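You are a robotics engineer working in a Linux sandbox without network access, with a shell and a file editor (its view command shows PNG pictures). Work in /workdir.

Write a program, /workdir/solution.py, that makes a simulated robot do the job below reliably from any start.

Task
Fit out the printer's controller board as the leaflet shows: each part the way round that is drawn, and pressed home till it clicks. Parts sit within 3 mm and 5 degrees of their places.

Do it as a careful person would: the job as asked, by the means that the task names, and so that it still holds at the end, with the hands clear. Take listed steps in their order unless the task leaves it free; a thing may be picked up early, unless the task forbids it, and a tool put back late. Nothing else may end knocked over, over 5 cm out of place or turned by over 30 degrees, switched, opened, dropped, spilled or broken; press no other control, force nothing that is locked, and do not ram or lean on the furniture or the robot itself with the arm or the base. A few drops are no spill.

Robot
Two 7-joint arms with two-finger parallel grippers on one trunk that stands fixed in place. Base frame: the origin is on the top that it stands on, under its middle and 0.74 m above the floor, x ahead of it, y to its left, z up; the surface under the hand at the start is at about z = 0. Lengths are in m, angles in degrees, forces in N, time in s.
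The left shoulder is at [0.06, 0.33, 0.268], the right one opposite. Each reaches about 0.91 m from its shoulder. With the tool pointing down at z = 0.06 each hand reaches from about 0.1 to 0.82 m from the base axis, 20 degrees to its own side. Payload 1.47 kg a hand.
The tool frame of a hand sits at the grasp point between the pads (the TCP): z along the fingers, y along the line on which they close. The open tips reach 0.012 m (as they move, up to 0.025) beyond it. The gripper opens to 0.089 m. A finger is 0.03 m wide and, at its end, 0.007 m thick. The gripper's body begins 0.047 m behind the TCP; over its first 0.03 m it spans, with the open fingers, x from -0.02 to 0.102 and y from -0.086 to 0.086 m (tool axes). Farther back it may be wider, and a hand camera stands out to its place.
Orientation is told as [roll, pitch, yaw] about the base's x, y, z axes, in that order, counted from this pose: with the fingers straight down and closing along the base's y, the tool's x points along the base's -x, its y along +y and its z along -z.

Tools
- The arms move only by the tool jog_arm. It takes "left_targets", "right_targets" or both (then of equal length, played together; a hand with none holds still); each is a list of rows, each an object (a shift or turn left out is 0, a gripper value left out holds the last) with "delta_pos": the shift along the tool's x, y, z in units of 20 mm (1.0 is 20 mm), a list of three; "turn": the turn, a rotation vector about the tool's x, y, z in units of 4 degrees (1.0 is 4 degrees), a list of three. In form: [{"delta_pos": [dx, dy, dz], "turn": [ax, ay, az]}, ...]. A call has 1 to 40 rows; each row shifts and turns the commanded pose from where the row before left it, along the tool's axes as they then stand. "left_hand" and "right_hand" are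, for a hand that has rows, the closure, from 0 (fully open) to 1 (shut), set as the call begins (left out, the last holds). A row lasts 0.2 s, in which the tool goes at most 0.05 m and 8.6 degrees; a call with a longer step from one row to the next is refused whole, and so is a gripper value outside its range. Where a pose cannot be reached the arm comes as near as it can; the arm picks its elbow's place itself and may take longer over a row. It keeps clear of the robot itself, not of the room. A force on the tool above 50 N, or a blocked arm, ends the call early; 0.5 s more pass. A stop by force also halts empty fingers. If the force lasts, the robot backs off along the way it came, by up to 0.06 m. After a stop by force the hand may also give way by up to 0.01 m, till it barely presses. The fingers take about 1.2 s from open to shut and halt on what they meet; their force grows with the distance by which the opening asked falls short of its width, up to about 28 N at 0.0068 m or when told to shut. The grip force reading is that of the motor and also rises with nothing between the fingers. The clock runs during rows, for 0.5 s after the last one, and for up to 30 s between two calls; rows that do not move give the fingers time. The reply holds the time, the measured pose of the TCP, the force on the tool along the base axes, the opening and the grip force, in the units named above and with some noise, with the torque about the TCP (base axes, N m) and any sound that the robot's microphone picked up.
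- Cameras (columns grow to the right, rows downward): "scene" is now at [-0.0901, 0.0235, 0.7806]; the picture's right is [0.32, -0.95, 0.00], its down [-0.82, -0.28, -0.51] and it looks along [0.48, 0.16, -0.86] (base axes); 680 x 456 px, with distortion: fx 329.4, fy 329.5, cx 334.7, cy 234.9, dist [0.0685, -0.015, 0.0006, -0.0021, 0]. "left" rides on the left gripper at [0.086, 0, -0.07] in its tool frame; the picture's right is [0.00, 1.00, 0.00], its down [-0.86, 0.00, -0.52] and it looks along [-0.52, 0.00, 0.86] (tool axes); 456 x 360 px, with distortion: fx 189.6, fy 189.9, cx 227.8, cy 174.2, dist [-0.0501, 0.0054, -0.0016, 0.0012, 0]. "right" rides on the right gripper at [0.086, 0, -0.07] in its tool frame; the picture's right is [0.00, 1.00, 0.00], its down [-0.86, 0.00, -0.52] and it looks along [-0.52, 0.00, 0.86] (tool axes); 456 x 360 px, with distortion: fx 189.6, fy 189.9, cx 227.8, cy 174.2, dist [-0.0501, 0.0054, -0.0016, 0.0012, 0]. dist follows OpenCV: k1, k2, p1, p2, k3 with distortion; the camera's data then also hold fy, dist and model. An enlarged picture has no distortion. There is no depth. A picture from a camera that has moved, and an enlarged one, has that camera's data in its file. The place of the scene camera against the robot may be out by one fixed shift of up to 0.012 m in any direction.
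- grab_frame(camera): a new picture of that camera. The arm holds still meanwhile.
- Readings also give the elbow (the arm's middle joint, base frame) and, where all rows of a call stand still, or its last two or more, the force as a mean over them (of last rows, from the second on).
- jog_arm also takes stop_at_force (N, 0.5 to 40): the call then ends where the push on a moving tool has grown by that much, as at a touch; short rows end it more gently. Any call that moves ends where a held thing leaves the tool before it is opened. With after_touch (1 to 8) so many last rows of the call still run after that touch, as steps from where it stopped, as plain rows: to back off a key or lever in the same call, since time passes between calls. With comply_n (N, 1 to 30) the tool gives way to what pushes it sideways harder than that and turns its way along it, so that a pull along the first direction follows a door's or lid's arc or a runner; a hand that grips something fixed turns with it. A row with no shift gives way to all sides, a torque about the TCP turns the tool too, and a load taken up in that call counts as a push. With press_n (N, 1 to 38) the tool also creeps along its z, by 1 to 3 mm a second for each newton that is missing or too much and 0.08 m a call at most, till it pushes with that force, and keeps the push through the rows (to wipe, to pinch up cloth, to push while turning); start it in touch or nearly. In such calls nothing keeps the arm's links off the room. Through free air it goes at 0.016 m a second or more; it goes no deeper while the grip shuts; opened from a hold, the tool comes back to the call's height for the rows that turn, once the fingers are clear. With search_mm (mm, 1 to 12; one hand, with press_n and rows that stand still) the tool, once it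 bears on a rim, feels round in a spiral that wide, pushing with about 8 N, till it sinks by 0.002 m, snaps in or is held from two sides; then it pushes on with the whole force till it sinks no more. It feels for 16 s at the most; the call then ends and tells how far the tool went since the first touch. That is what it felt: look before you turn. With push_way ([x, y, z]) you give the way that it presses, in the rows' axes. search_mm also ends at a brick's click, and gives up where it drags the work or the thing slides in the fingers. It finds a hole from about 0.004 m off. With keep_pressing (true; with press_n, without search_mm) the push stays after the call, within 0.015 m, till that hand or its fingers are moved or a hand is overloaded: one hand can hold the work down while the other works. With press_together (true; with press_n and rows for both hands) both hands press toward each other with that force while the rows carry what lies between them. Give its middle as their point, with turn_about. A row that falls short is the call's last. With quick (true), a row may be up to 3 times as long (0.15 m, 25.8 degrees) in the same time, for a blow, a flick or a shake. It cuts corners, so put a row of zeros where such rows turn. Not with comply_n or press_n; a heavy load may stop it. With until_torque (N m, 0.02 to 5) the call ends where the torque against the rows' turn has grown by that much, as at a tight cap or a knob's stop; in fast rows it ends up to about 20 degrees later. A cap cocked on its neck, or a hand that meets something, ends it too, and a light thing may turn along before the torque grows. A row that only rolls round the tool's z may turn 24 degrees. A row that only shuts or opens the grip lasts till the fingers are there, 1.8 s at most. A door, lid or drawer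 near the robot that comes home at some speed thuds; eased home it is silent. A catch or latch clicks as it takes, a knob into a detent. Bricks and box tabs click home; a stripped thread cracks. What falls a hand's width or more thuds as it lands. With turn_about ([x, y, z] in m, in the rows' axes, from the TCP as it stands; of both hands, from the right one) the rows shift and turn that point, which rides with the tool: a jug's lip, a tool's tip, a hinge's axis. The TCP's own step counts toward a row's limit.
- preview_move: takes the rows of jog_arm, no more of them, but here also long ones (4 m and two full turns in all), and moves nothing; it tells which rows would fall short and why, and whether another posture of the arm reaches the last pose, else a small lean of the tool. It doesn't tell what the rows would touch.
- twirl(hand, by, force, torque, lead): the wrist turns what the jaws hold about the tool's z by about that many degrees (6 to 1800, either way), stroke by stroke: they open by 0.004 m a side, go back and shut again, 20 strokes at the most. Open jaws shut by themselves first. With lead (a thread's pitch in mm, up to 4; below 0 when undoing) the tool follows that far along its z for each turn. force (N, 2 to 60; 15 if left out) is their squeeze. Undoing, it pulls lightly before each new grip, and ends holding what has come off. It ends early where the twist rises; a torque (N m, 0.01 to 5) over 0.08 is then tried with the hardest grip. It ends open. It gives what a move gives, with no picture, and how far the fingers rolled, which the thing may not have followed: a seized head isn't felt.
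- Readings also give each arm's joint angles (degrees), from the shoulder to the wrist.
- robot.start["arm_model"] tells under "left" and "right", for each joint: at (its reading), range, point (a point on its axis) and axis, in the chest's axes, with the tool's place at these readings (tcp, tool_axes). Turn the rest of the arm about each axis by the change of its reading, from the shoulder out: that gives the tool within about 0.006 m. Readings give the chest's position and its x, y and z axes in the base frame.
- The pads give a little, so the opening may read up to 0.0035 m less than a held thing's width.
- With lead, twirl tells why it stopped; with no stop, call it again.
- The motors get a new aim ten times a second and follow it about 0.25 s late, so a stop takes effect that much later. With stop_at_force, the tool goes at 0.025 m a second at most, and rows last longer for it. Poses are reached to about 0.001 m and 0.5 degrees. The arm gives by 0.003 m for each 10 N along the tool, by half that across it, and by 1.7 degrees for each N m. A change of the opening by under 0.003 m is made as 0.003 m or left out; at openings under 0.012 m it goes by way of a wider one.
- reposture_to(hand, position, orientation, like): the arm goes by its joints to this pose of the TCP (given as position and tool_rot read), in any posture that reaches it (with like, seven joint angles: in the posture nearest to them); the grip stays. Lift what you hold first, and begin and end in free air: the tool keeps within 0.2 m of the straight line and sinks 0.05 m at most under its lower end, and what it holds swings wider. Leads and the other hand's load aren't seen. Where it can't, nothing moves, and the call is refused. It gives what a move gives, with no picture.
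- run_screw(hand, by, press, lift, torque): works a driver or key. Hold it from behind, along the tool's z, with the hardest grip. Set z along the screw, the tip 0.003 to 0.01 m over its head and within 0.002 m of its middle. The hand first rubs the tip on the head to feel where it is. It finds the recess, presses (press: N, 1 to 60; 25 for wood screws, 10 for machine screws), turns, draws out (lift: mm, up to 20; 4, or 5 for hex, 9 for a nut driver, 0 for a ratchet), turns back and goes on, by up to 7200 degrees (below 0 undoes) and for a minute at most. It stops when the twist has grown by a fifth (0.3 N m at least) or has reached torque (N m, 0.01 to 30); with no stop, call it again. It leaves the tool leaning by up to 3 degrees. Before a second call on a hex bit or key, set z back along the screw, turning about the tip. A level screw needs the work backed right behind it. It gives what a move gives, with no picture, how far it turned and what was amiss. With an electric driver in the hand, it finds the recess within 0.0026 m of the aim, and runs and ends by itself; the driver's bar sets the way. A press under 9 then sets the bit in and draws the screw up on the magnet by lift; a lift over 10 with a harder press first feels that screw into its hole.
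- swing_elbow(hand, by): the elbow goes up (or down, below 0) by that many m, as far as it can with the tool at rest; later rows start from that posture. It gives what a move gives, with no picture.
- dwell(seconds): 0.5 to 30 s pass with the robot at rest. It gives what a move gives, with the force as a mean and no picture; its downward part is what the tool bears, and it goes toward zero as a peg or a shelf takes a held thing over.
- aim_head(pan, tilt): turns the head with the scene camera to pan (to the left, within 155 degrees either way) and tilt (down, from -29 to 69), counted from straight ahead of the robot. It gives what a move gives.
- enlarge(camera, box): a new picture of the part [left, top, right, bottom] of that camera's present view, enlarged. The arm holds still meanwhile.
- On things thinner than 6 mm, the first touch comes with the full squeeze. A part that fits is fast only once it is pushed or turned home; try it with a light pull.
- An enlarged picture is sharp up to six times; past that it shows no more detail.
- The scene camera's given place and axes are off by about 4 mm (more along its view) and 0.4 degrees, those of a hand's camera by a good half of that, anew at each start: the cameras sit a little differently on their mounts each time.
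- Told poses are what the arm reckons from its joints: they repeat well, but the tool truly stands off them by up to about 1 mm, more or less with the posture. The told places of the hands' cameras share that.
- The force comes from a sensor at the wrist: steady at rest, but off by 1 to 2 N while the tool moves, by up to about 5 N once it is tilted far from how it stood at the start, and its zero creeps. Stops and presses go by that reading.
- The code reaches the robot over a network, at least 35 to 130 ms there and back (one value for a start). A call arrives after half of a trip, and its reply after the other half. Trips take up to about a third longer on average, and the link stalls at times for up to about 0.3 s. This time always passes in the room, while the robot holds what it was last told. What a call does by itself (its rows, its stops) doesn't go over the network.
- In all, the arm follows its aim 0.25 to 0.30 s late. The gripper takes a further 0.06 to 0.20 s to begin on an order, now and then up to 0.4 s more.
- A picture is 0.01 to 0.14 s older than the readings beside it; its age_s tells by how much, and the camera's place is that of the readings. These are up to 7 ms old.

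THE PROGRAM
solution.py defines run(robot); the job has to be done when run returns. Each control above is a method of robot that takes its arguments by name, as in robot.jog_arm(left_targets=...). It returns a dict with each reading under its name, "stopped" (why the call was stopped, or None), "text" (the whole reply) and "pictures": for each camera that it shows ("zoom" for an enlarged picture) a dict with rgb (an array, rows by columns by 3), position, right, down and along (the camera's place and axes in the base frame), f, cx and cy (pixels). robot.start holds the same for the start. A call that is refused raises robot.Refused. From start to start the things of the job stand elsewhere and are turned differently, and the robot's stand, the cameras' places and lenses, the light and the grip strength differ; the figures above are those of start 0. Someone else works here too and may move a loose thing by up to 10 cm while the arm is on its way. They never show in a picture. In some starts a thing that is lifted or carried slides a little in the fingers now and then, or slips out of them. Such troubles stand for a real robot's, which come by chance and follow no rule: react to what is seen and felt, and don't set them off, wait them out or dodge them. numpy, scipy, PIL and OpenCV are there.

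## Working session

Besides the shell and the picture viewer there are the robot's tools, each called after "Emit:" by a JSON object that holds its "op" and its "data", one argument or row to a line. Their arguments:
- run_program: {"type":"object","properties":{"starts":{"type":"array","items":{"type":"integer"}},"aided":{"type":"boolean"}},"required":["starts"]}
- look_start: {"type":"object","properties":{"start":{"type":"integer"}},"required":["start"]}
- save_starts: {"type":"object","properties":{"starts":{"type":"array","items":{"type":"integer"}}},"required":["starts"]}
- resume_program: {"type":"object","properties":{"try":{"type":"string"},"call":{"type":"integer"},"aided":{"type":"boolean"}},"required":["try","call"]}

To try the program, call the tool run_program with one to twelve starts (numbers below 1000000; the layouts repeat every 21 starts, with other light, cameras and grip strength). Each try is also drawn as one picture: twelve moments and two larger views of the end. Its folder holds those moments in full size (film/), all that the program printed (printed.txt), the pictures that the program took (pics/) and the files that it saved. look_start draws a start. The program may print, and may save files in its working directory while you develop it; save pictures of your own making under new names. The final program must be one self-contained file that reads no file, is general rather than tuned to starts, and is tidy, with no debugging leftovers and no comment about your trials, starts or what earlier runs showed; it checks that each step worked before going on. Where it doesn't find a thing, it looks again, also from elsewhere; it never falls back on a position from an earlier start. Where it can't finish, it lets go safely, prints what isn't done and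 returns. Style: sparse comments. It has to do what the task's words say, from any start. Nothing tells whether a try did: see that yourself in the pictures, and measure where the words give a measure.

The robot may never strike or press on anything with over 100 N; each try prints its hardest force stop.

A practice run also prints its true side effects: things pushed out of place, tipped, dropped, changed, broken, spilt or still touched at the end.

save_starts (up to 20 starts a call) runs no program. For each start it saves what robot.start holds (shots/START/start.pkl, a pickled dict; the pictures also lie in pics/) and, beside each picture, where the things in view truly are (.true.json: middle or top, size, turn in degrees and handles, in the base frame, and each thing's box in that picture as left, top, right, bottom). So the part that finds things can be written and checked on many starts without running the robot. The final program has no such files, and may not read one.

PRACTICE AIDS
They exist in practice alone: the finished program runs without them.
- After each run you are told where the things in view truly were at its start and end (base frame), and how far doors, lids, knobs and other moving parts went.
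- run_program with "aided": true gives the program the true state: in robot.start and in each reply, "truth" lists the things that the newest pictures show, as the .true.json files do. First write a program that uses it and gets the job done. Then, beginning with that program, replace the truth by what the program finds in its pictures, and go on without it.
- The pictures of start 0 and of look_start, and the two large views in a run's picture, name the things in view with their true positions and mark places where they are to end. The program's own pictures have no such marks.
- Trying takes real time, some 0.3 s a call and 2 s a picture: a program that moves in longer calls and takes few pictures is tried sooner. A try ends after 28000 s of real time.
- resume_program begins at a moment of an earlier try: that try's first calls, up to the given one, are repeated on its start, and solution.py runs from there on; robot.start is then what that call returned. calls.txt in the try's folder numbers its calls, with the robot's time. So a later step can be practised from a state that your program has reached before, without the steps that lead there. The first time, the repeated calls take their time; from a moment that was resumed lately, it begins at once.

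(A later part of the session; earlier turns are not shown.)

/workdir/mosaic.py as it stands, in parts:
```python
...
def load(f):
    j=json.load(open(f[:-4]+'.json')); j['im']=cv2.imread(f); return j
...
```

View /tmp/a.png

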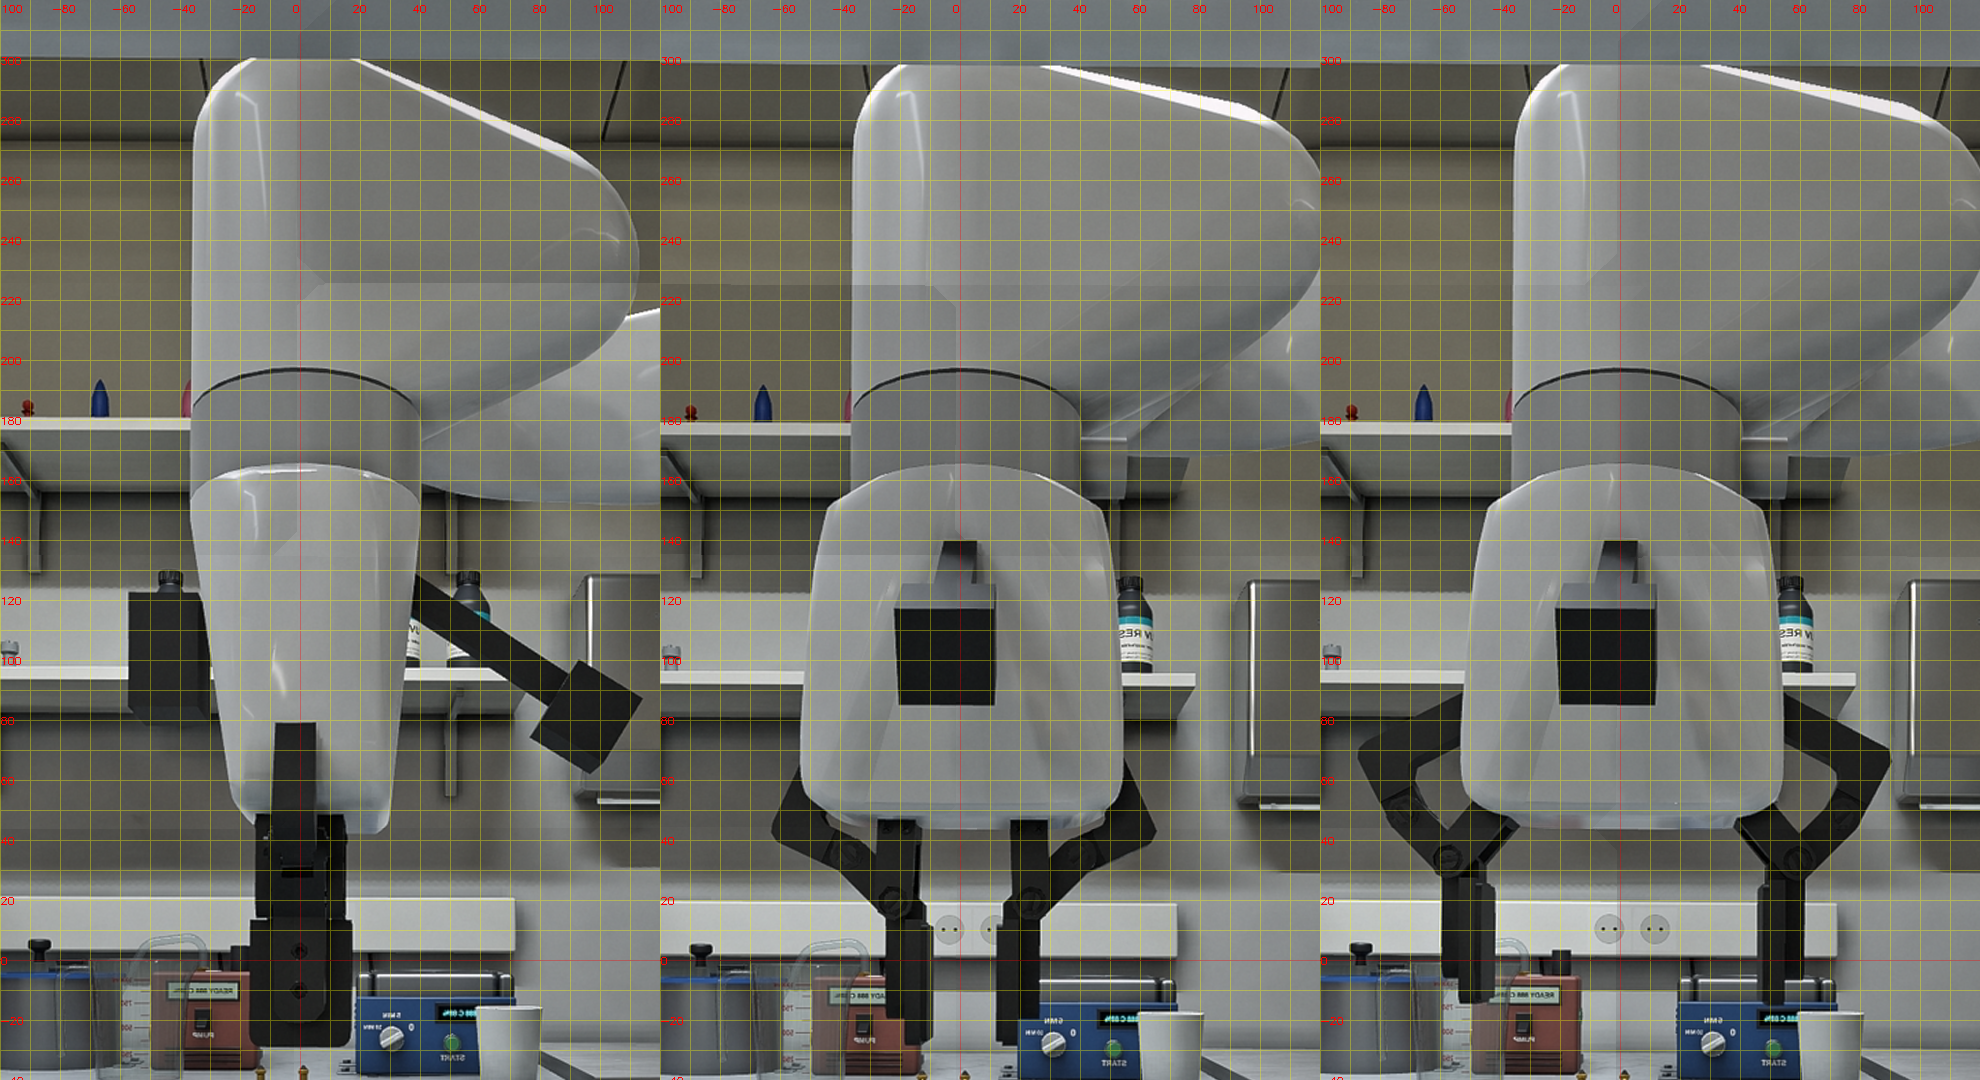

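```bash
cd /workdir
grep -n "force stop\|stopped" runs/008_start2/printed.txt | cut -c1-300 | head -3; python3 - <<'E'
import pickle,numpy as np
from scipy.spatial.transform import Rotation as Rot
np.set_printoptions(precision=4,suppress=True)
for s in (0,1,9):
  d=pickle.load(open(f'/workdir/shots/{s}/start.pkl','rb'))
  for h in ('left','right'):
    m=d['arm_model'][h]; P=np.array(m['point']); A=np.array(m['axis']); tcp=np.array(m['tcp']); T=np.array(m['tool_axes'])
    R=np.eye(3); t=np.zeros(3); Ps=[];As=[]
    for i in range(7):
        Ps.append(R@P[i]+t); As.append(R@A[i])
        r=Rot.from_rotvec(A[i]/np.linalg.norm(A[i])*np.radians(-m['at'][i])).as_matrix()
        t=t+R@(P[i]-r@P[i]); R=R@r
    print(s,h,np.array(Ps).round(4).tolist(),np.array(As).round(3).tolist(),(R@tcp+t),(R@T.T).round(3).tolist(), m['range'] if s==9 else '')
E
```

```text
52:0.75 0 36.8 [0.4193, 0.3992, 0.0253] [-0.1, 0.2, 19.9] [-0.1, -0.1, -0.2] [0.01, -0.02, 0.01] 0.0221 stopped in row 16 (left hand): the force on the tool changed by as much as was asked; the commanded pose now lies on the row's line, as far along as the tool got
53:0.75 -10 42.2 [0.4199, 0.4001, 0.0274] [0.0, -10.4, 20.0] [0.0, -0.2, 0.3] [0.01, -0.03, 0.0] 0.0221 stopped in row 15 (left hand): the force on the tool changed by as much as was asked; the commanded pose now lies on the row's line, as far along as the tool got
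54:0.75 -20 47.5 [0.4203, 0.3997, 0.0286] [-0.3, -19.8, 20.2] [-0.1, 0.0, 0.5] [0.03, 0.01, 0.02] 0.0221 stopped in row 15 (left hand): the force on the tool changed by as much as was asked; the commanded pose now lies on the row's line, as far along as the tool got
0 left [[0.06, 0.33, 0.0], [0.06, 0.33, 0.0], [0.06, 0.33, 0.293], [0.1126, 0.33, 0.293], [0.0351, 0.33, 0.6355], [0.0351, 0.33, 0.6355], [-0.041, 0.33, 0.7325]] [[0.0, 0.0, -1.0], [0.0, 1.0, 0.0], [-0.0, -0.0, -1.0], [0.0, 1.0, 0.0], [-0.0, -0.0, -1.0], [0.0, 1.0, -0.0], [-0.0, 0.0, -1.0]] [-0.0409  0.33    0.8823] [[-1.0, -0.0, 0.0], [0.0, -1.0, -0.0], [0.0, -0.0, 1.0]] 
0 right [[0.06, -0.33, 0.0], [0.06, -0.33, 0.0], [0.06, -0.33, 0.2931], [0.1125, -0.33, 0.2931], [0.0349, -0.33, 0.6356], [0.0349, -0.33, 0.6356], [-0.041, -0.33, 0.7326]] [[0.0, 0.0, 1.0], [0.0, 1.0, 0.0], [-0.0, 0.0, 1.0], [0.0, 1.0, 0.0], [-0.0, -0.0, 1.0], [0.0, 1.0, 0.0], [-0.0, -0.0, 1.0]] [-0.041  -0.3301  0.8824] [[-1.0, -0.0, -0.0], [0.0, -1.0, -0.0], [-0.0, -0.0, 1.0]] 
1 left [[0.06, 0.33, 0.0], [0.06, 0.33, 0.0], [0.06, 0.33, 0.2931], [0.1125, 0.33, 0.293], [0.035, 0.33, 0.6356], [0.035, 0.33, 0.6356], [-0.041, 0.33, 0.7326]] [[0.0, 0.0, -1.0], [0.0, 1.0, 0.0], [-0.0, -0.0, -1.0], [0.0, 1.0, 0.0], [0.0, 0.0, -1.0], [0.0, 1.0, 0.0], [0.0, -0.0, -1.0]] [-0.041   0.33    0.8824] [[-1.0, -0.0, -0.0], [0.0, -1.0, 0.0], [-0.0, 0.0, 1.0]] 
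1 right [[0.06, -0.33, 0.0], [0.06, -0.33, 0.0], [0.0601, -0.33, 0.293], [0.1125, -0.33, 0.2931], [0.0351, -0.33, 0.6356], [0.0351, -0.33, 0.6356], [-0.0408, -0.33, 0.7326]] [[0.0, 0.0, 1.0], [-0.0, 1.0, 0.0], [0.0, 0.0, 1.0], [-0.0, 1.0, -0.0], [0.0, 0.0, 1.0], [-0.0, 1.0, -0.0], [0.0, 0.0, 1.0]] [-0.0408 -0.3301  0.8824] [[-1.0, 0.0, 0.0], [-0.0, -1.0, 0.0], [0.0, 0.0, 1.0]] 
9 left [[0.06, 0.33, 0.0], [0.06, 0.33, 0.0], [0.06, 0.33, 0.293], [0.1125, 0.33, 0.2931], [0.035, 0.3299, 0.6356], [0.035, 0.3299, 0.6356], [-0.041, 0.33, 0.7326]] [[0.0, 0.0, -1.0], [-0.0, 1.0, 0.0], [-0.0, 0.0, -1.0], [-0.0, 1.0, 0.0], [-0.0, 0.0, -1.0], [-0.0, 1.0, 0.0], [-0.0, 0.0, -1.0]] [-0.041   0.33    0.8824] [[-1.0, 0.0, 0.0], [-0.0, -1.0, -0.0], [0.0, -0.0, 1.0]] [[-175.0, 175.0], [-116.0, 118.0], [-175.0, 175.0], [-3.0, 181.0], [-175.0, 175.0], [-95.0, 178.0], [-175.0, 175.0]]
9 right [[0.06, -0.33, 0.0], [0.06, -0.33, 0.0], [0.0601, -0.33, 0.2931], [0.1125, -0.33, 0.293], [0.0349, -0.33, 0.6355], [0.0349, -0.33, 0.6355], [-0.0411, -0.3299, 0.7325]] [[0.0, 0.0, 1.0], [-0.0, 1.0, 0.0], [-0.0, 0.0, 1.0], [0.0, 1.0, -0.0], [-0.0, 0.0, 1.0], [-0.0, 1.0, -0.0], [-0.0, 0.0, 1.0]] [-0.041  -0.3299  0.8823] [[-1.0, 0.0, -0.0], [-0.0, -1.0, 0.0], [-0.0, 0.0, 1.0]] [[-175.0, 175.0], [-116.0, 118.0], [-175.0, 175.0], [-3.0, 181.0], [-175.0, 175.0], [-95.0, 178.0], [-175.0, 175.0]]
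```

```bash
mkdir -p /workdir/src; cd /workdir; cat > src/a_head.py <<'E'
"""Fits out the printer's controller board as its leaflet shows."""
import itertools

import cv2
import numpy as np
from scipy.spatial.transform import Rotation

MM = 0.001
X, Y, Z = np.eye(3)


# ---------------------------------------------------------------- geometry

def rot(axis, deg):
    """Rotation (or a stack of them) about the x, y or z axis, given as 0, 1 or 2."""
    a = np.radians(deg)
    c, s = np.cos(a), np.sin(a)
    i, j = (axis + 1) % 3, (axis + 2) % 3
    R = np.zeros(np.shape(a) + (3, 3))
    R[..., axis, axis] = 1
    R[..., i, i], R[..., j, j], R[..., i, j], R[..., j, i] = c, c, -s, s
    return R


def pose(R=np.eye(3), p=(0, 0, 0)):
    T = np.zeros(np.broadcast_shapes(np.shape(R)[:-2], np.shape(p)[:-1]) + (4, 4))
    T[..., :3, :3], T[..., :3, 3], T[..., 3, 3] = R, p, 1
    return T


def inv(T):
    Rt = np.swapaxes(T[..., :3, :3], -1, -2)
    return pose(Rt, -(Rt @ T[..., :3, 3:])[..., 0])


def apply(T, pts):
    return np.asarray(pts) @ np.swapaxes(T[..., :3, :3], -1, -2) + (T[..., None, :3, 3] if T.ndim > 2 else T[:3, 3])


def shifted(T, d):
    return pose(T[..., :3, :3], T[..., :3, 3] + d)


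def flat(x, y, yaw, z=0.0):
    return pose(rot(2, yaw), np.stack(np.broadcast_arrays(x, y, z), -1))


def norm(v):
    return np.linalg.norm(v, axis=-1)


def unit(v):
    return v / (norm(v)[..., None] + 1e-12)


def angle(Ta, Tb):
    c = ((Ta[..., :3, :3] * Tb[..., :3, :3]).sum((-1, -2)) - 1) / 2
    return np.degrees(np.arccos(np.clip(c, -1, 1)))


def gap(Ta, Tb):
    return norm(Ta[..., :3, 3] - Tb[..., :3, 3])


def heading(T):
    return np.degrees(np.arctan2(T[1, 0], T[0, 0]))


def wrap(deg):
    return (deg + 180) % 360 - 180


def between(Ta, Tb, f):
    turn = Rotation.from_matrix(Ta[:3, :3].T @ Tb[:3, :3]).as_rotvec()
    f = np.asarray(f, float)[:, None]
    return pose(Ta[:3, :3] @ Rotation.from_rotvec(f * turn).as_matrix(), Ta[:3, 3] + f * (Tb[:3, 3] - Ta[:3, 3]))


def grid(*axes):
    return np.stack(np.meshgrid(*axes, indexing='ij'), -1).reshape(-1, len(axes))


E
cat > src/b_kin.py <<'E'
# ---------------------------------------------------------------- arm kinematics

HANDS = ('left', 'right')
SHOULDER = {'left': np.array([0.06, 0.33, 0.268]), 'right': np.array([0.06, -0.33, 0.268])}
SIGN = {'left': np.array([-1, 1, -1, 1, -1, 1, -1]), 'right': np.ones(7)}
LOW = np.array([-175, -116, -175, -3, -175, -95, -175.0])
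HIGH = np.array([175, 118, 175, 181, 175, 178, 175.0])
UPPER, FORE, WRIST = np.array([[0.0525, 0, 0.293], [-0.0775, 0, 0.3425], [-0.076, 0, 0.097]])
TOOL = 0.1498
DOWN = np.diag([-1.0, 1.0, -1.0])


def frames(hand, q):
    """Axes and origins of the seven links and of the tool, for one or many postures."""
    q = np.asarray(q, float) * SIGN[hand]
    R, p = np.eye(3), np.broadcast_to(SHOULDER[hand], q.shape[:-1] + (3,))
    out = []
    for i, step in enumerate((None, None, None, UPPER, FORE, None, WRIST)):
        if step is not None:
            p = p + R @ step
        R = R @ rot(1 if i % 2 else 2, q[..., i])
        out.append(pose(R, p))
    return out + [pose(R @ rot(2, 180), p + R[..., 2] * TOOL)]


def forward(hand, q):
    return frames(hand, q)[-1]


def postures(hand, T, rolls=np.arange(-168, 169, 4.0), margin=6):
    """All joint solutions for the tool pose T, one family for each angle of the last joint."""
    q7 = np.repeat(rolls, 2) * SIGN[hand][6]
    R6 = T[:3, :3] @ rot(2, 180 - q7)
    d = T[:3, 3] - T[:3, 2] * TOOL - R6 @ WRIST - SHOULDER[hand]
    a, b = norm(UPPER), norm(FORE)
    bend = (norm(d) ** 2 - a * a - b * b) / (2 * a * b)
    q4 = np.degrees(np.arccos(np.clip(bend, -1, 1)) + np.arctan2(UPPER[0], UPPER[2]) - np.arctan2(FORE[0], FORE[2]))
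    E = rot(1, q4)
    v, d = unit(UPPER + E @ FORE), unit(d)
    dl = np.einsum('nji,nj->ni', R6, d)
    c = (v * E[:, :, 2]).sum(1) / np.hypot(dl[:, 0], dl[:, 2] + 1e-12)
    q6 = np.degrees(np.arctan2(-dl[:, 0], dl[:, 2]) + np.tile([1, -1], len(rolls)) * np.arccos(np.clip(c, -1, 1)))
    R5 = R6 @ rot(1, -q6)
    n, m = unit(np.cross(d, R5[:, :, 2])), unit(np.cross(v, E[:, :, 2]))
    R3 = np.stack([d, n, np.cross(d, n)], 2) @ np.stack([v, m, np.cross(v, m)], 1)
    spin = np.swapaxes(R3 @ E, 1, 2) @ R5
    q1, q3, q5 = np.degrees([np.arctan2(R3[:, 1, 2], R3[:, 0, 2]), np.arctan2(R3[:, 2, 1], -R3[:, 2, 0]),
                             np.arctan2(spin[:, 1, 0], spin[:, 0, 0])])
    q2 = np.degrees(np.arccos(np.clip(R3[:, 2, 2], -1, 1)))
    q = np.stack([q1, q2, q3, q4, q5, q6, q7], 1)[(np.abs(bend) < 0.99) & (np.abs(c) < 1)]
    q = np.concatenate([q, q * [1, -1, 1, 1, 1, 1, 1] + [180, 0, 180, 0, 0, 0, 0]]) * SIGN[hand]
    q = (q - (LOW + HIGH) / 2 + 180) % 360 - 180 + (LOW + HIGH) / 2
    return q[((q > LOW + margin) & (q < HIGH - margin)).all(1)]


def follow(hand, q, path):
    """The postures along tool poses, by the least joint motion from q; None if it can't follow."""
    out = []
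    for T in path:
        for _ in range(8):
            F = frames(hand, q)
            err = np.r_[T[:3, 3] - F[7][:3, 3], Rotation.from_matrix(T[:3, :3] @ F[7][:3, :3].T).as_rotvec()]
            if norm(err) < 3e-4:
                break
            axes = np.array([f[:3, 1 if i % 2 else 2] for i, f in enumerate(F[:7])]) * SIGN[hand][:, None]
            J = np.hstack([np.cross(axes, F[7][:3, 3] - np.array(F[:7])[:, :3, 3]), axes]).T
            q = q + np.degrees(J.T @ np.linalg.solve(J @ J.T + 1e-5 * np.eye(6), err))
        else:
            return None
        if (q < LOW + 2).any() or (q > HIGH - 2).any():
            return None
        out.append(q)
    return np.array(out)


E
cat src/a_head.py src/b_kin.py > kin.py; python3 - <<'E'
import sys; sys.path.insert(0,'/workdir')
from kin import *
import time
np.set_printoptions(precision=1,suppress=True,linewidth=150)
q=np.array([68.4, -39.0, -28.7, 125.2, -17.6, 90.0, -134.8]); T=forward('left',q); print(T*1000)
t=time.time(); Q=postures('left',T); print(time.time()-t,len(Q), gap(forward('left',Q),T).max(), angle(forward('left',Q),T).max(), Q[np.argmin(norm(Q-q))])
T2=pose(DOWN,[0.3498,0.4992,0.4004]); print(follow('left',q,between(T,T2,np.linspace(0,1,9)))[-1], [61.4, -57.8, -44.3, 109.0, -40.2, 113.4, -164.8])
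q=np.array([39.4, -12.4, -0.9, 119.7, -0.2, 72.7, -141.4]);T=forward('right',q)
T2=pose(DOWN,[0.3497,-0.4502,0.4509]); print(follow('right',q,between(T,T2,np.linspace(0,1,9)))[-1], [46.9, -41.0, -37.6, 103.1, -24.9, 109.5, -172.1])
E
cat kin.py > solution.py; cat >> solution.py <<'E'
import pickle, time
def run(robot):
    np.set_printoptions(precision=1,suppress=True,linewidth=150)
    def T_of(r, h): return pose(Rotation.from_euler('xyz', r[h + '_tool_rot'], degrees=True).as_matrix() @ DOWN, r[h + '_position'])
    def goq(h, q):
        T = forward(h, q); t = time.time()
        try:
            r = robot.reposture_to(hand=h, position=T[:3, 3].tolist(), orientation=Rotation.from_matrix(T[:3, :3] @ DOWN).as_euler('xyz', degrees=True).tolist(), like=list(map(float, q)))
        except robot.Refused as e:
            print('refused', h, q, e); return None
        print(h, np.array(q), np.array(r[h + '_joint angles']) - q, 't', r['t'], 'real %.1f' % (time.time() - t), (T_of(r, h)[:3, 3] - T[:3, 3]) * 1000, angle(T_of(r, h), T).round(2), r['stopped'], [l for l in r['text'].split('\n')[15:] if not l.startswith(('chest', 'head'))])
        return r
    goq('left', [-30, -20, 0, 110, 0, 90, -130])
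    goq('left', [-30, -20, 0, 110, 0, 90, 130])
    goq('left', [-30, -20, 40, 110, 20, 90, 0])
    goq('left', [-30, -20, 40, 110, 20, 90, 10])
    goq('left', [-90, -20, 0, 110, 0, 90, 0])
    goq('left', [0, -20, 0, 110, 0, 90, 0])
    goq('left', [0, 0, 0, 110, 0, 70, 0])
    goq('left', [0, 15, 0, 115, 0, 50, 0])
    goq('left', [0, -20, 0, 110, 0, 90, 0])
    goq('right', [0, -20, 0, 110, 0, 90, 0])
    out = []
    for cam, yaw in (([0.45, -0.45, 0.4], 105), ([0.62, -0.05, 0.45], 160)):
        R = rot(2, yaw) @ rot(1, -50) @ DOWN
        T = pose(R, np.array(cam) - R @ [0.086, 0, -0.07])
        Q = postures('right', T)
        if len(Q):
            r = goq('right', Q[np.argmin(norm(Q - [0, -20, 0, 110, 0, 90, 0]))])
            if r:
                t = time.time()
                out.append(robot.enlarge(camera='right', box=[100, 50, 356, 252])); print('pic', time.time() - t)
                out.append(robot.grab_frame(camera='right'))
    r = robot.aim_head(pan=50, tilt=45); out.append(robot.grab_frame(camera='scene'))
    pickle.dump(out, open('o.pkl', 'wb'))
    p = None
    for d in [(0,0,0), (0,0,0), (1,0,0), (1,0,0), (-1,0,0), (0.3,0,0), (0.3,0,0), (0.3,0,0), (-0.3,0,0), (-0.3,0,0), (0,0.3,0), (0,0.3,0), (0,0.3,0), (0,-0.3,0), (0,0,0.3), (0,0,0.3), (0,0,20), (0,0,0), (0,0,-20), (0,0,0)]:
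        t = time.time()
        r = robot.jog_arm(left_targets=[{'delta_pos': list(np.array(d) / 20)}])
        T = T_of(r, 'left')
        if p is None: p = T; cum = np.zeros(3)
        cum += d
        print(d, cum, (inv(p) @ T)[:3, 3] * 1000, r['left_tool_rot'], r['t'], 'real %.1f' % (time.time() - t))
    print(robot.preview_move(left_targets=[{'delta_pos': [0, 0, 3]}]))
    print(robot.preview_move(left_targets=[{'delta_pos': [-20, 0, 3]}]))
E
```

```text
[[-1000.      1.7     2.3   340.2]
 [    1.7  1000.     -2.1   196.1]
 [   -2.3    -2.1 -1000.    353.1]
 [    0.      0.      0.   1000. ]]
0.0009672641754150391 106 3.236184341111478e-12 1.7075472925031877e-06 [  66.1  -38.3  -27.4  125.3  -16.5   89.6 -136. ]
[  58.3  -55.3  -44.5  109.3  -38.3  111.4 -167. ] [61.4, -57.8, -44.3, 109.0, -40.2, 113.4, -164.8]Traceback (most recent call last):
  File "<stdin>", line 9, in <module>
TypeError: 'NoneType' object is not subscriptable
```

Emit:
{"op": "run_program", "data": {
  "starts": [2],
  "aided": true
}}

```text
start 2: the program ran to its end; ended at 46 s after 37 calls; force stops 0; side effects: none; picture: runs/009_start2/film.png
truly, at the start (base frame, m): controller board middle [0.565, 0.089, 0.044], turned 93.0 degrees; pillar middle [0.461, -0.129, 0.018], turned 48.0 degrees; pillar middle [0.675, 0.041, 0.018], turned -54.0 degrees; yellow relay middle [0.415, 0.085, 0.008], turned -89.0 degrees; motor driver middle [0.719, 0.114, 0.008], turned 41.0 degrees; motor driver middle [0.74, -0.069, 0.008], turned 54.0 degrees; wide terminal middle [0.693, -0.006, 0.007], turned -136.0 degrees; motor driver middle [0.53, -0.058, 0.008], turned -168.0 degrees; motor driver middle [0.682, -0.129, 0.008], turned 14.0 degrees; blue fuse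 middle [0.241, 0.172, 0.002], turned -6.0 degrees; blue fuse middle [0.609, -0.122, 0.002], turned 17.0 degrees; radio module middle [0.43, 0.031, 0.008], turned 127.0 degrees; motor driver middle [0.682, 0.223, 0.008], turned 159.0 degrees; narrow terminal middle [0.327, -0.1, 0.007], turned 24.0 degrees; narrow terminal middle [0.485, -0.07, 0.007], turned 21.0 degrees; memory card middle [0.265, -0.007, 0.02], turned 179.0 degrees
truly, at the end (base frame, m): controller board middle [0.565, 0.089, 0.044], turned 93.0 degrees; pillar middle [0.461, -0.129, 0.018], turned 48.0 degrees; pillar middle [0.675, 0.041, 0.018], turned -54.0 degrees; yellow relay middle [0.415, 0.085, 0.008], turned -89.0 degrees; motor driver middle [0.719, 0.114, 0.008], turned 41.0 degrees; motor driver middle [0.74, -0.069, 0.008], turned 54.0 degrees; wide terminal middle [0.693, -0.006, 0.007], turned -136.0 degrees; motor driver middle [0.53, -0.058, 0.008], turned -168.0 degrees; motor driver middle [0.682, -0.129, 0.008], turned 14.0 degrees; blue fuse middle [0.241, 0.172, 0.002], turned -6.0 degrees; blue fuse middle [0.609, -0.122, 0.002], turned 17.0 degrees; radio module middle [0.43, 0.031, 0.008], turned 127.0 degrees; motor driver middle [0.682, 0.223, 0.008], turned 159.0 degrees; narrow terminal middle [0.327, -0.1, 0.007], turned 24.0 degrees; narrow terminal middle [0.485, -0.07, 0.007], turned 21.0 degrees; memory card middle [0.265, -0.007, 0.02], turned 179.0 degrees
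, 0.002, 0.032], 'yaw': 179.0, 'tilt': 3, 'foot_top_z': [0.004, 0.036]}], 'pictures': {}}
{'stopped': None, 'text': 'every row is in reach', 'every row is in reach': '', 'truth': [{'name': 'controller board', 'centre': [0.565, 0.089, 0.044], 'size': [0.22, 0.134, 0.088], 'yaw': 93.0, 'tilt': 0, 'foot_top_z': [0.0, 0.088]}, {'name': 'pillar', 'centre': [0.461, -0.129, 0.018], 'size': [0.015, 0.014, 0.036], 'yaw': 48.0, 'tilt': 0, 'foot_top_z': [0.0, 0.036]}, {'name': 'pillar', 'centre': [0.675, 0.041, 0.018], 'size': [0.015, 0.014, 0.036], 'yaw': -54.0, 'tilt': 0, 'foot_top_z': [0.0, 0.036]}, {'name': 'yellow relay', 'centre': [0.415, 0.085, 0.008], 'size': [0.016, 0.023, 0.031], 'yaw': -89.0, 'tilt': 90, 'foot_top_z': [0.0, 0.016]}, {'name': 'motor driver', 'centre': [0.719, 0.114, 0.008], 'size': [0.015, 0.02, 0.023], 'yaw': 41.0, 'tilt': 93, 'foot_top_z': [-0.001, 0.016]}, {'name': 'motor driver', 'centre': [0.74, -0.069, 0.008], 'size': [0.015, 0.02, 0.023], 'yaw': 54.0, 'tilt': 93, 'foot_top_z': [-0.001, 0.016]}, {'name': 'wide terminal', 'centre': [0.693, -0.006, 0.007], 'size': [0.031, 0.014, 0.022], 'yaw': -136.0, 'tilt': 90, 'foot_top_z': [0.0, 0.014]}, {'name': 'motor driver', 'centre': [0.53, -0.058, 0.008], 'size': [0.015, 0.02, 0.023], 'yaw': -168.0, 'tilt': 93, 'foot_top_z': [-0.001, 0.016]}, {'name': 'motor driver', 'centre': [0.682, -0.129, 0.008], 'size': [0.015, 0.02, 0.023], 'yaw': 14.0, 'tilt': 93, 'foot_top_z': [-0.001, 0.016]}, {'name': 'blue fuse', 'centre': [0.241, 0.172, 0.002], 'size': [0.005, 0.019, 0.019], 'yaw': -6.0, 'tilt': 86, 'foot_top_z': [-0.001, 0.006]}, {'name': 'blue fuse', 'centre': [0.609, -0.122, 0.002], 'size': [0.005, 0.019, 0.019], 'yaw': 17.0, 'tilt': 86, 'foot_top_z': [-0.001, 0.006]}, {'name': 'radio module', 'centre': [0.43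, 0.031, 0.008], 'size': [0.018, 0.028, 0.015], 'yaw': 127.0, 'tilt': 0, 'foot_top_z': [0.0, 0.015]}, {'name': 'motor driver', 'centre': [0.682, 0.223, 0.008], 'size': [0.015, 0.02, 0.023], 'yaw': 159.0, 'tilt': 93, 'foot_top_z': [-0.001, 0.016]}, {'name': 'narrow terminal', 'centre': [0.327, -0.1, 0.007], 'size': [0.016, 0.014, 0.022], 'yaw': 24.0, 'tilt': 90, 'foot_top_z': [0.0, 0.014]}, {'name': 'narrow terminal', 'centre': [0.485, -0.07, 0.007], 'size': [0.016, 0.014, 0.022], 'yaw': 21.0, 'tilt': 90, 'foot_top_z': [0.0, 0.014]}, {'name': 'memory card', 'centre': [0.265, -0.007, 0.02], 'size': [0.024, 0.002, 0.032], 'yaw': 179.0, 'tilt': 3, 'foot_top_z': [0.004, 0.036]}], 'pictures': {}}
```

```bash
cd /workdir; cut -c1-420 $(ls -d runs/* | tail -1)/printed.txt
```

```text
left [ -30  -20    0  110    0   90 -130] [-1.1  0.2  0.8 -0.2  0.4  0.1 -0.2] t 3.0 real 6.2 [ 0.1  0.7 -0.5] 0.24 None ['right_joint angles: [37.2, -11.9, 1.5, 117.0, 0.3, 74.8, -141.4]', 'right_elbow: [0.0523, -0.3341, 0.5661]']
left [-30 -20   0 110   0  90 130] [-0.3  0.   0.3  0.   0.  -0.1  0. ] t 8.8 real 11.5 [ 0.3  0.2 -0.4] 0.14 None ['right_joint angles: [37.2, -11.9, 1.5, 117.0, 0.3, 74.8, -141.4]', 'right_elbow: [0.0523, -0.3341, 0.5661]']
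left [-30 -20  40 110  20  90   0] [ 2.2  0.6 -1.5  0.  -0.7 -0.2  0.8] t 12.1 real 7.0 [-0.3 -0.2  0. ] 0.13 None ['right_joint angles: [37.2, -11.9, 1.5, 117.0, 0.3, 74.8, -141.4]', 'right_elbow: [0.0523, -0.3341, 0.5661]']
left [-30 -20  40 110  20  90  10] [ 0.7  0.3 -0.7 -0.1 -0.2  0.   0.2] t 13.1 real 1.9 [0.3 0.6 0.6] 0.13 None ['right_joint angles: [37.2, -11.9, 1.5, 117.0, 0.3, 74.8, -141.4]', 'right_elbow: [0.0523, -0.3341, 0.5661]']
left [-90 -20   0 110   0  90   0] [ 2.9  0.  -2.2  0.  -0.8  0.1  0.6] t 15.8 real 4.6 [ 0.2 -0.5  0. ] 0.22 None ['right_joint angles: [37.2, -11.9, 1.5, 117.0, 0.3, 74.8, -141.4]', 'right_elbow: [0.0523, -0.3341, 0.5661]']
left [  0 -20   0 110   0  90   0] [-0.2  0.2 -0.1 -0.2  0.2  0.3 -0.3] t 19.0 real 6.8 [-0.3  1.1  0.1] 0.28 None ['right_joint angles: [37.2, -11.9, 1.5, 117.0, 0.3, 74.8, -141.4]', 'right_elbow: [0.0523, -0.3341, 0.5661]']
left [  0   0   0 110   0  70   0] [-0.2  0.1  0.  -0.2  0.2  0.3 -0.3] t 20.2 real 2.2 [-0.3  0.9 -0.2] 0.28 None ['right_joint angles: [37.2, -11.9, 1.5, 117.1, 0.3, 74.8, -141.4]', 'right_elbow: [0.0523, -0.3341, 0.5661]']
left [  0  15   0 115   0  50   0] [-0.1  0.1  0.  -0.2  0.2  0.2 -0.2] t 21.4 real 2.0 [-0.  -0.1 -0.1] 0.14 None ['right_joint angles: [37.2, -11.9, 1.5, 117.1, 0.3, 74.8, -141.4]', 'right_elbow: [0.0523, -0.3341, 0.5661]']
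left [  0 -20   0 110   0  90   0] [-0.1 -0.3  0.   0.3  0.2 -0.3 -0.1] t 22.9 real 3.5 [-0.   0.4  0.5] 0.45 None ['right_joint angles: [37.2, -11.9, 1.5, 117.0, 0.3, 74.8, -141.4]', 'right_elbow: [0.0523, -0.3341, 0.5661]']
right [  0 -20   0 110   0  90   0] [ 2.3 -0.1 -1.9  0.1 -0.5 -0.1  0.6] t 26.5 real 6.2 [0.2 0.1 0.4] 0.24 None ['right_joint angles: [2.3, -20.1, -1.9, 110.1, -0.5, 89.9, 0.6]', 'right_elbow: [0.009, -0.3341, 0.5606]']
right [  3.8  -2.2 -31.5  96.5  38.4 117.7  56. ] [-3.2  0.1  3.2 -0.1  0.1  0.1 -0.2] t 28.3 real 4.1 [0.3 0.2 0. ] 0.14 None ['right_joint angles: [0.6, -2.1, -28.3, 96.4, 38.5, 117.8, 55.8]', 'right_elbow: [0.096, -0.3551, 0.5628]']
pic 2.010668992996216
(0, 0, 0) [0. 0. 0.] [0. 0. 0.] [0.2, 0.0, 180.0] 31.1 real 1.5
(0, 0, 0) [0. 0. 0.] [0. 0. 0.] [0.2, 0.0, 180.0] 31.8 real 1.4
(1, 0, 0) [1. 0. 0.] [1.3 0.1 0.4] [0.2, 0.0, 180.0] 32.6 real 1.6
(1, 0, 0) [2. 0. 0.] [1.2 0.1 0.2] [0.2, 0.0, 180.0] 33.4 real 1.4
(-1, 0, 0) [1. 0. 0.] [1.3 0.1 0.3] [0.2, 0.0, 180.0] 34.2 real 1.5
(0.3, 0, 0) [1.3 0.  0. ] [1.3 0.1 0.2] [0.2, 0.0, 180.0] 35.0 real 1.5
(0.3, 0, 0) [1.6 0.  0. ] [1.3 0.1 0.2] [0.2, 0.0, 180.0] 35.7 real 1.5
(0.3, 0, 0) [1.9 0.  0. ] [1.3 0.1 0.2] [0.2, 0.0, 180.0] 36.5 real 2.1
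(-0.3, 0, 0) [1.6 0.  0. ] [1.3 0.1 0.2] [0.2, 0.0, 180.0] 37.3 real 1.4
(-0.3, 0, 0) [1.3 0.  0. ] [1.3 0.1 0.2] [0.2, 0.0, 180.0] 38.1 real 1.4
(0, 0.3, 0) [1.3 0.3 0. ] [1.3 0.1 0.2] [0.2, 0.0, 180.0] 38.9 real 1.4
(0, 0.3, 0) [1.3 0.6 0. ] [1.3 0.1 0.2] [0.2, 0.0, 180.0] 39.6 real 1.4
(0, 0.3, 0) [1.3 0.9 0. ] [1.4 1.7 0.1] [0.2, 0.0, 180.0] 40.4 real 1.5
(0, -0.3, 0) [1.3 0.6 0. ] [1.4 1.6 0.1] [0.2, 0.0, 180.0] 41.2 real 1.5
(0, 0, 0.3) [1.3 0.6 0.3] [1.4 1.6 0.1] [0.2, 0.0, 180.0] 42.0 real 2.2
(0, 0, 0.3) [1.3 0.6 0.6] [1.4 0.8 0.3] [0.2, 0.1, -180.0] 42.7 real 1.4
(0, 0, 20) [ 1.3  0.6 20.6] [ 0.8  0.5 20.8] [0.2, 0.1, 180.0] 43.7 real 1.6
(0, 0, 0) [ 1.3  0.6 20.6] [ 0.9  0.6 21. ] [0.2, 0.0, 180.0] 44.5 real 1.6
(0, 0, -20) [1.3 0.6 0.6] [0.8 0.6 1.3] [0.2, 0.0, 180.0] 45.2 real 1.6
(0, 0, 0) [1.3 0.6 0.6] [0.7 0.6 1.1] [0.2, 0.0, 180.0] 46.0 real 1.5
{'stopped': None, 'text': 'every row is in reach', 'every row is in reach': '', 'truth': [{'name': 'controller board', 'centre': [0.565, 0.089, 0.044], 'size': [0.22, 0.134, 0.088], 'yaw': 93.0, 'tilt': 0, 'foot_top_z': [0.0, 0.088]}, {'name': 'pillar', 'centre': [0.461, -0.129, 0.018], 'size': [0.015, 0.014, 0.036], 'yaw': 48.0, 'tilt': 0, 'foot_top_z': [0.0, 0.036]}, {'name': 'pillar', 'centre': [0.675, 0.041, 0.01
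{'stopped': None, 'text': 'every row is in reach', 'every row is in reach': '', 'truth': [{'name': 'controller board', 'centre': [0.565, 0.089, 0.044], 'size': [0.22, 0.134, 0.088], 'yaw': 93.0, 'tilt': 0, 'foot_top_z': [0.0, 0.088]}, {'name': 'pillar', 'centre': [0.461, -0.129, 0.018], 'size': [0.015, 0.014, 0.036], 'yaw': 48.0, 'tilt': 0, 'foot_top_z': [0.0, 0.036]}, {'name': 'pillar', 'centre': [0.675, 0.041, 0.01
```

```bash
cd /workdir
python3 - <<'E'
import sys; sys.path.insert(0,'/workdir')
from kin import *
import pickle
o=pickle.load(open('runs/009_start2/o.pkl','rb'))
ims=[]
for r in o:
    for k,p in r['pictures'].items():
        im=cv2.resize(p['rgb'][...,::-1],None,fx=2,fy=2,interpolation=cv2.INTER_CUBIC)
        def pr(P):
            d=P-p['position']; z=d@p['along']; return np.stack([d@p['right']/z*p['f']+p['cx'],d@p['down']/z*p['f']+p['cy']],-1)*2, z
        F=frames('left',[0,-20,0,110,0,90,0])
        pts=np.array([[0.06,0.33,0]]+[f[:3,3] for f in F]); uv,z=pr(pts)
        cv2.polylines(im,[uv.astype('i4')],False,(0,0,255),1)
        for u,zz in zip(uv,z): cv2.circle(im,tuple(u.astype(int)),int(0.06/zz*p['f']*2),(0,255,255),1)
        if k!='scene':
          for h in np.arange(0,0.8,0.1):
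            uv,z=pr(np.array([[0,0,h],[0.05,0,h],[0.1,0,h]])); 
            for u in uv: cv2.circle(im,tuple(u.astype(int)),2,(0,255,0),-1)
          im=im[::-1,::-1]
        ims.append(im)
cv2.imwrite('/tmp/a.png',np.hstack([ims[0],ims[1],ims[2][:720,300:1100]]))
E
```

```text
(no output)
```

View /tmp/a.png

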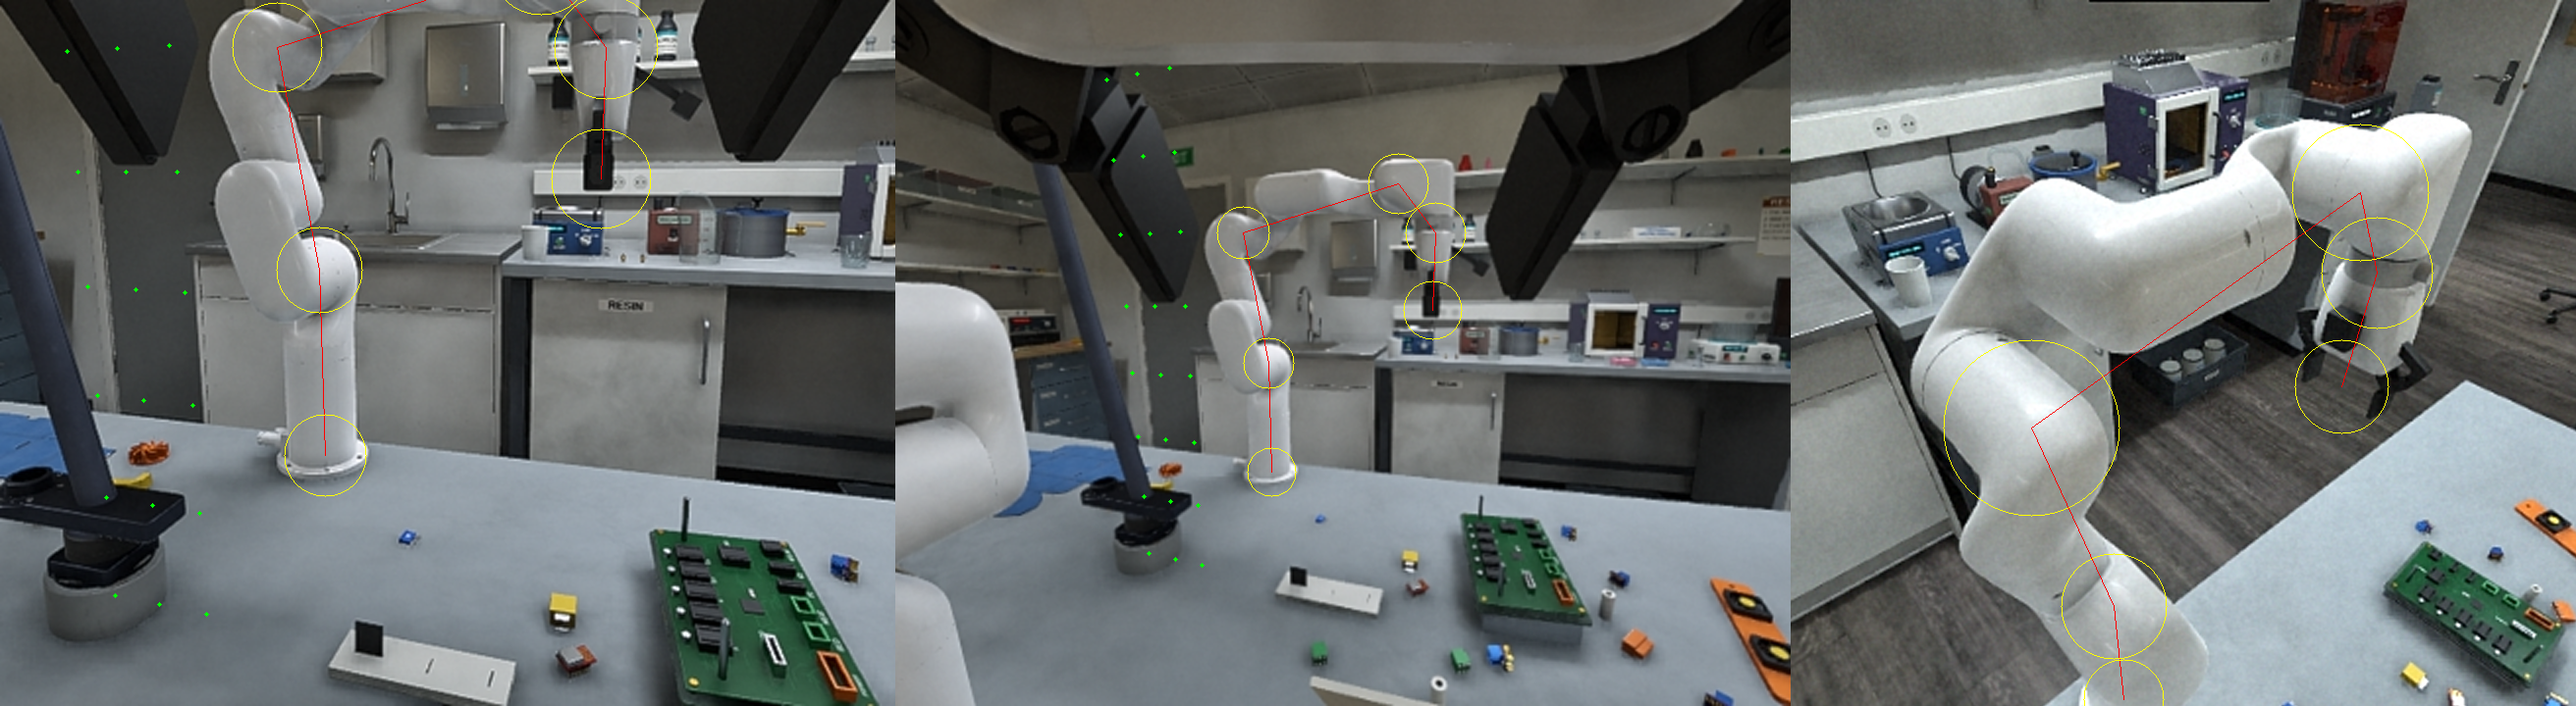

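```bash
cd /workdir
cat kin.py > solution.py; cat >> solution.py <<'E'
import pickle, time
def run(robot):
    t0 = time.time()
    def goq(h, q):
        T = forward(h, q)
        return robot.reposture_to(hand=h, position=T[:3, 3].tolist(), orientation=Rotation.from_matrix(T[:3, :3] @ DOWN).as_euler('xyz', degrees=True).tolist(), like=list(map(float, q)))
    s = robot.start
    r = robot.jog_arm(**{h + '_targets': [{'delta_pos': [0, 0, -(0.40 - s[h + '_position'][2]) / 0.02 / 4]}] * 4 for h in HANDS})
    for h in HANDS:
        q = np.array([-105, 0, 0, 105, 0, 75, 0.]); q[6] = np.clip(r[h + '_joint angles'][6], -140, 140)
        r = goq(h, q)
    r = robot.aim_head(pan=10, tilt=56)
    out = [robot.grab_frame(camera='scene')]
    for y in (50, 170, 290):
        for x in (70, 250, 430):
            out.append(robot.enlarge(camera='scene', box=[x, y - 10, x + 200, y + 124]))
    pickle.dump(out, open('o.pkl', 'wb'))
    print('real', t0 % 10000, time.time() % 10000)
E
```

```text
(no output)
```

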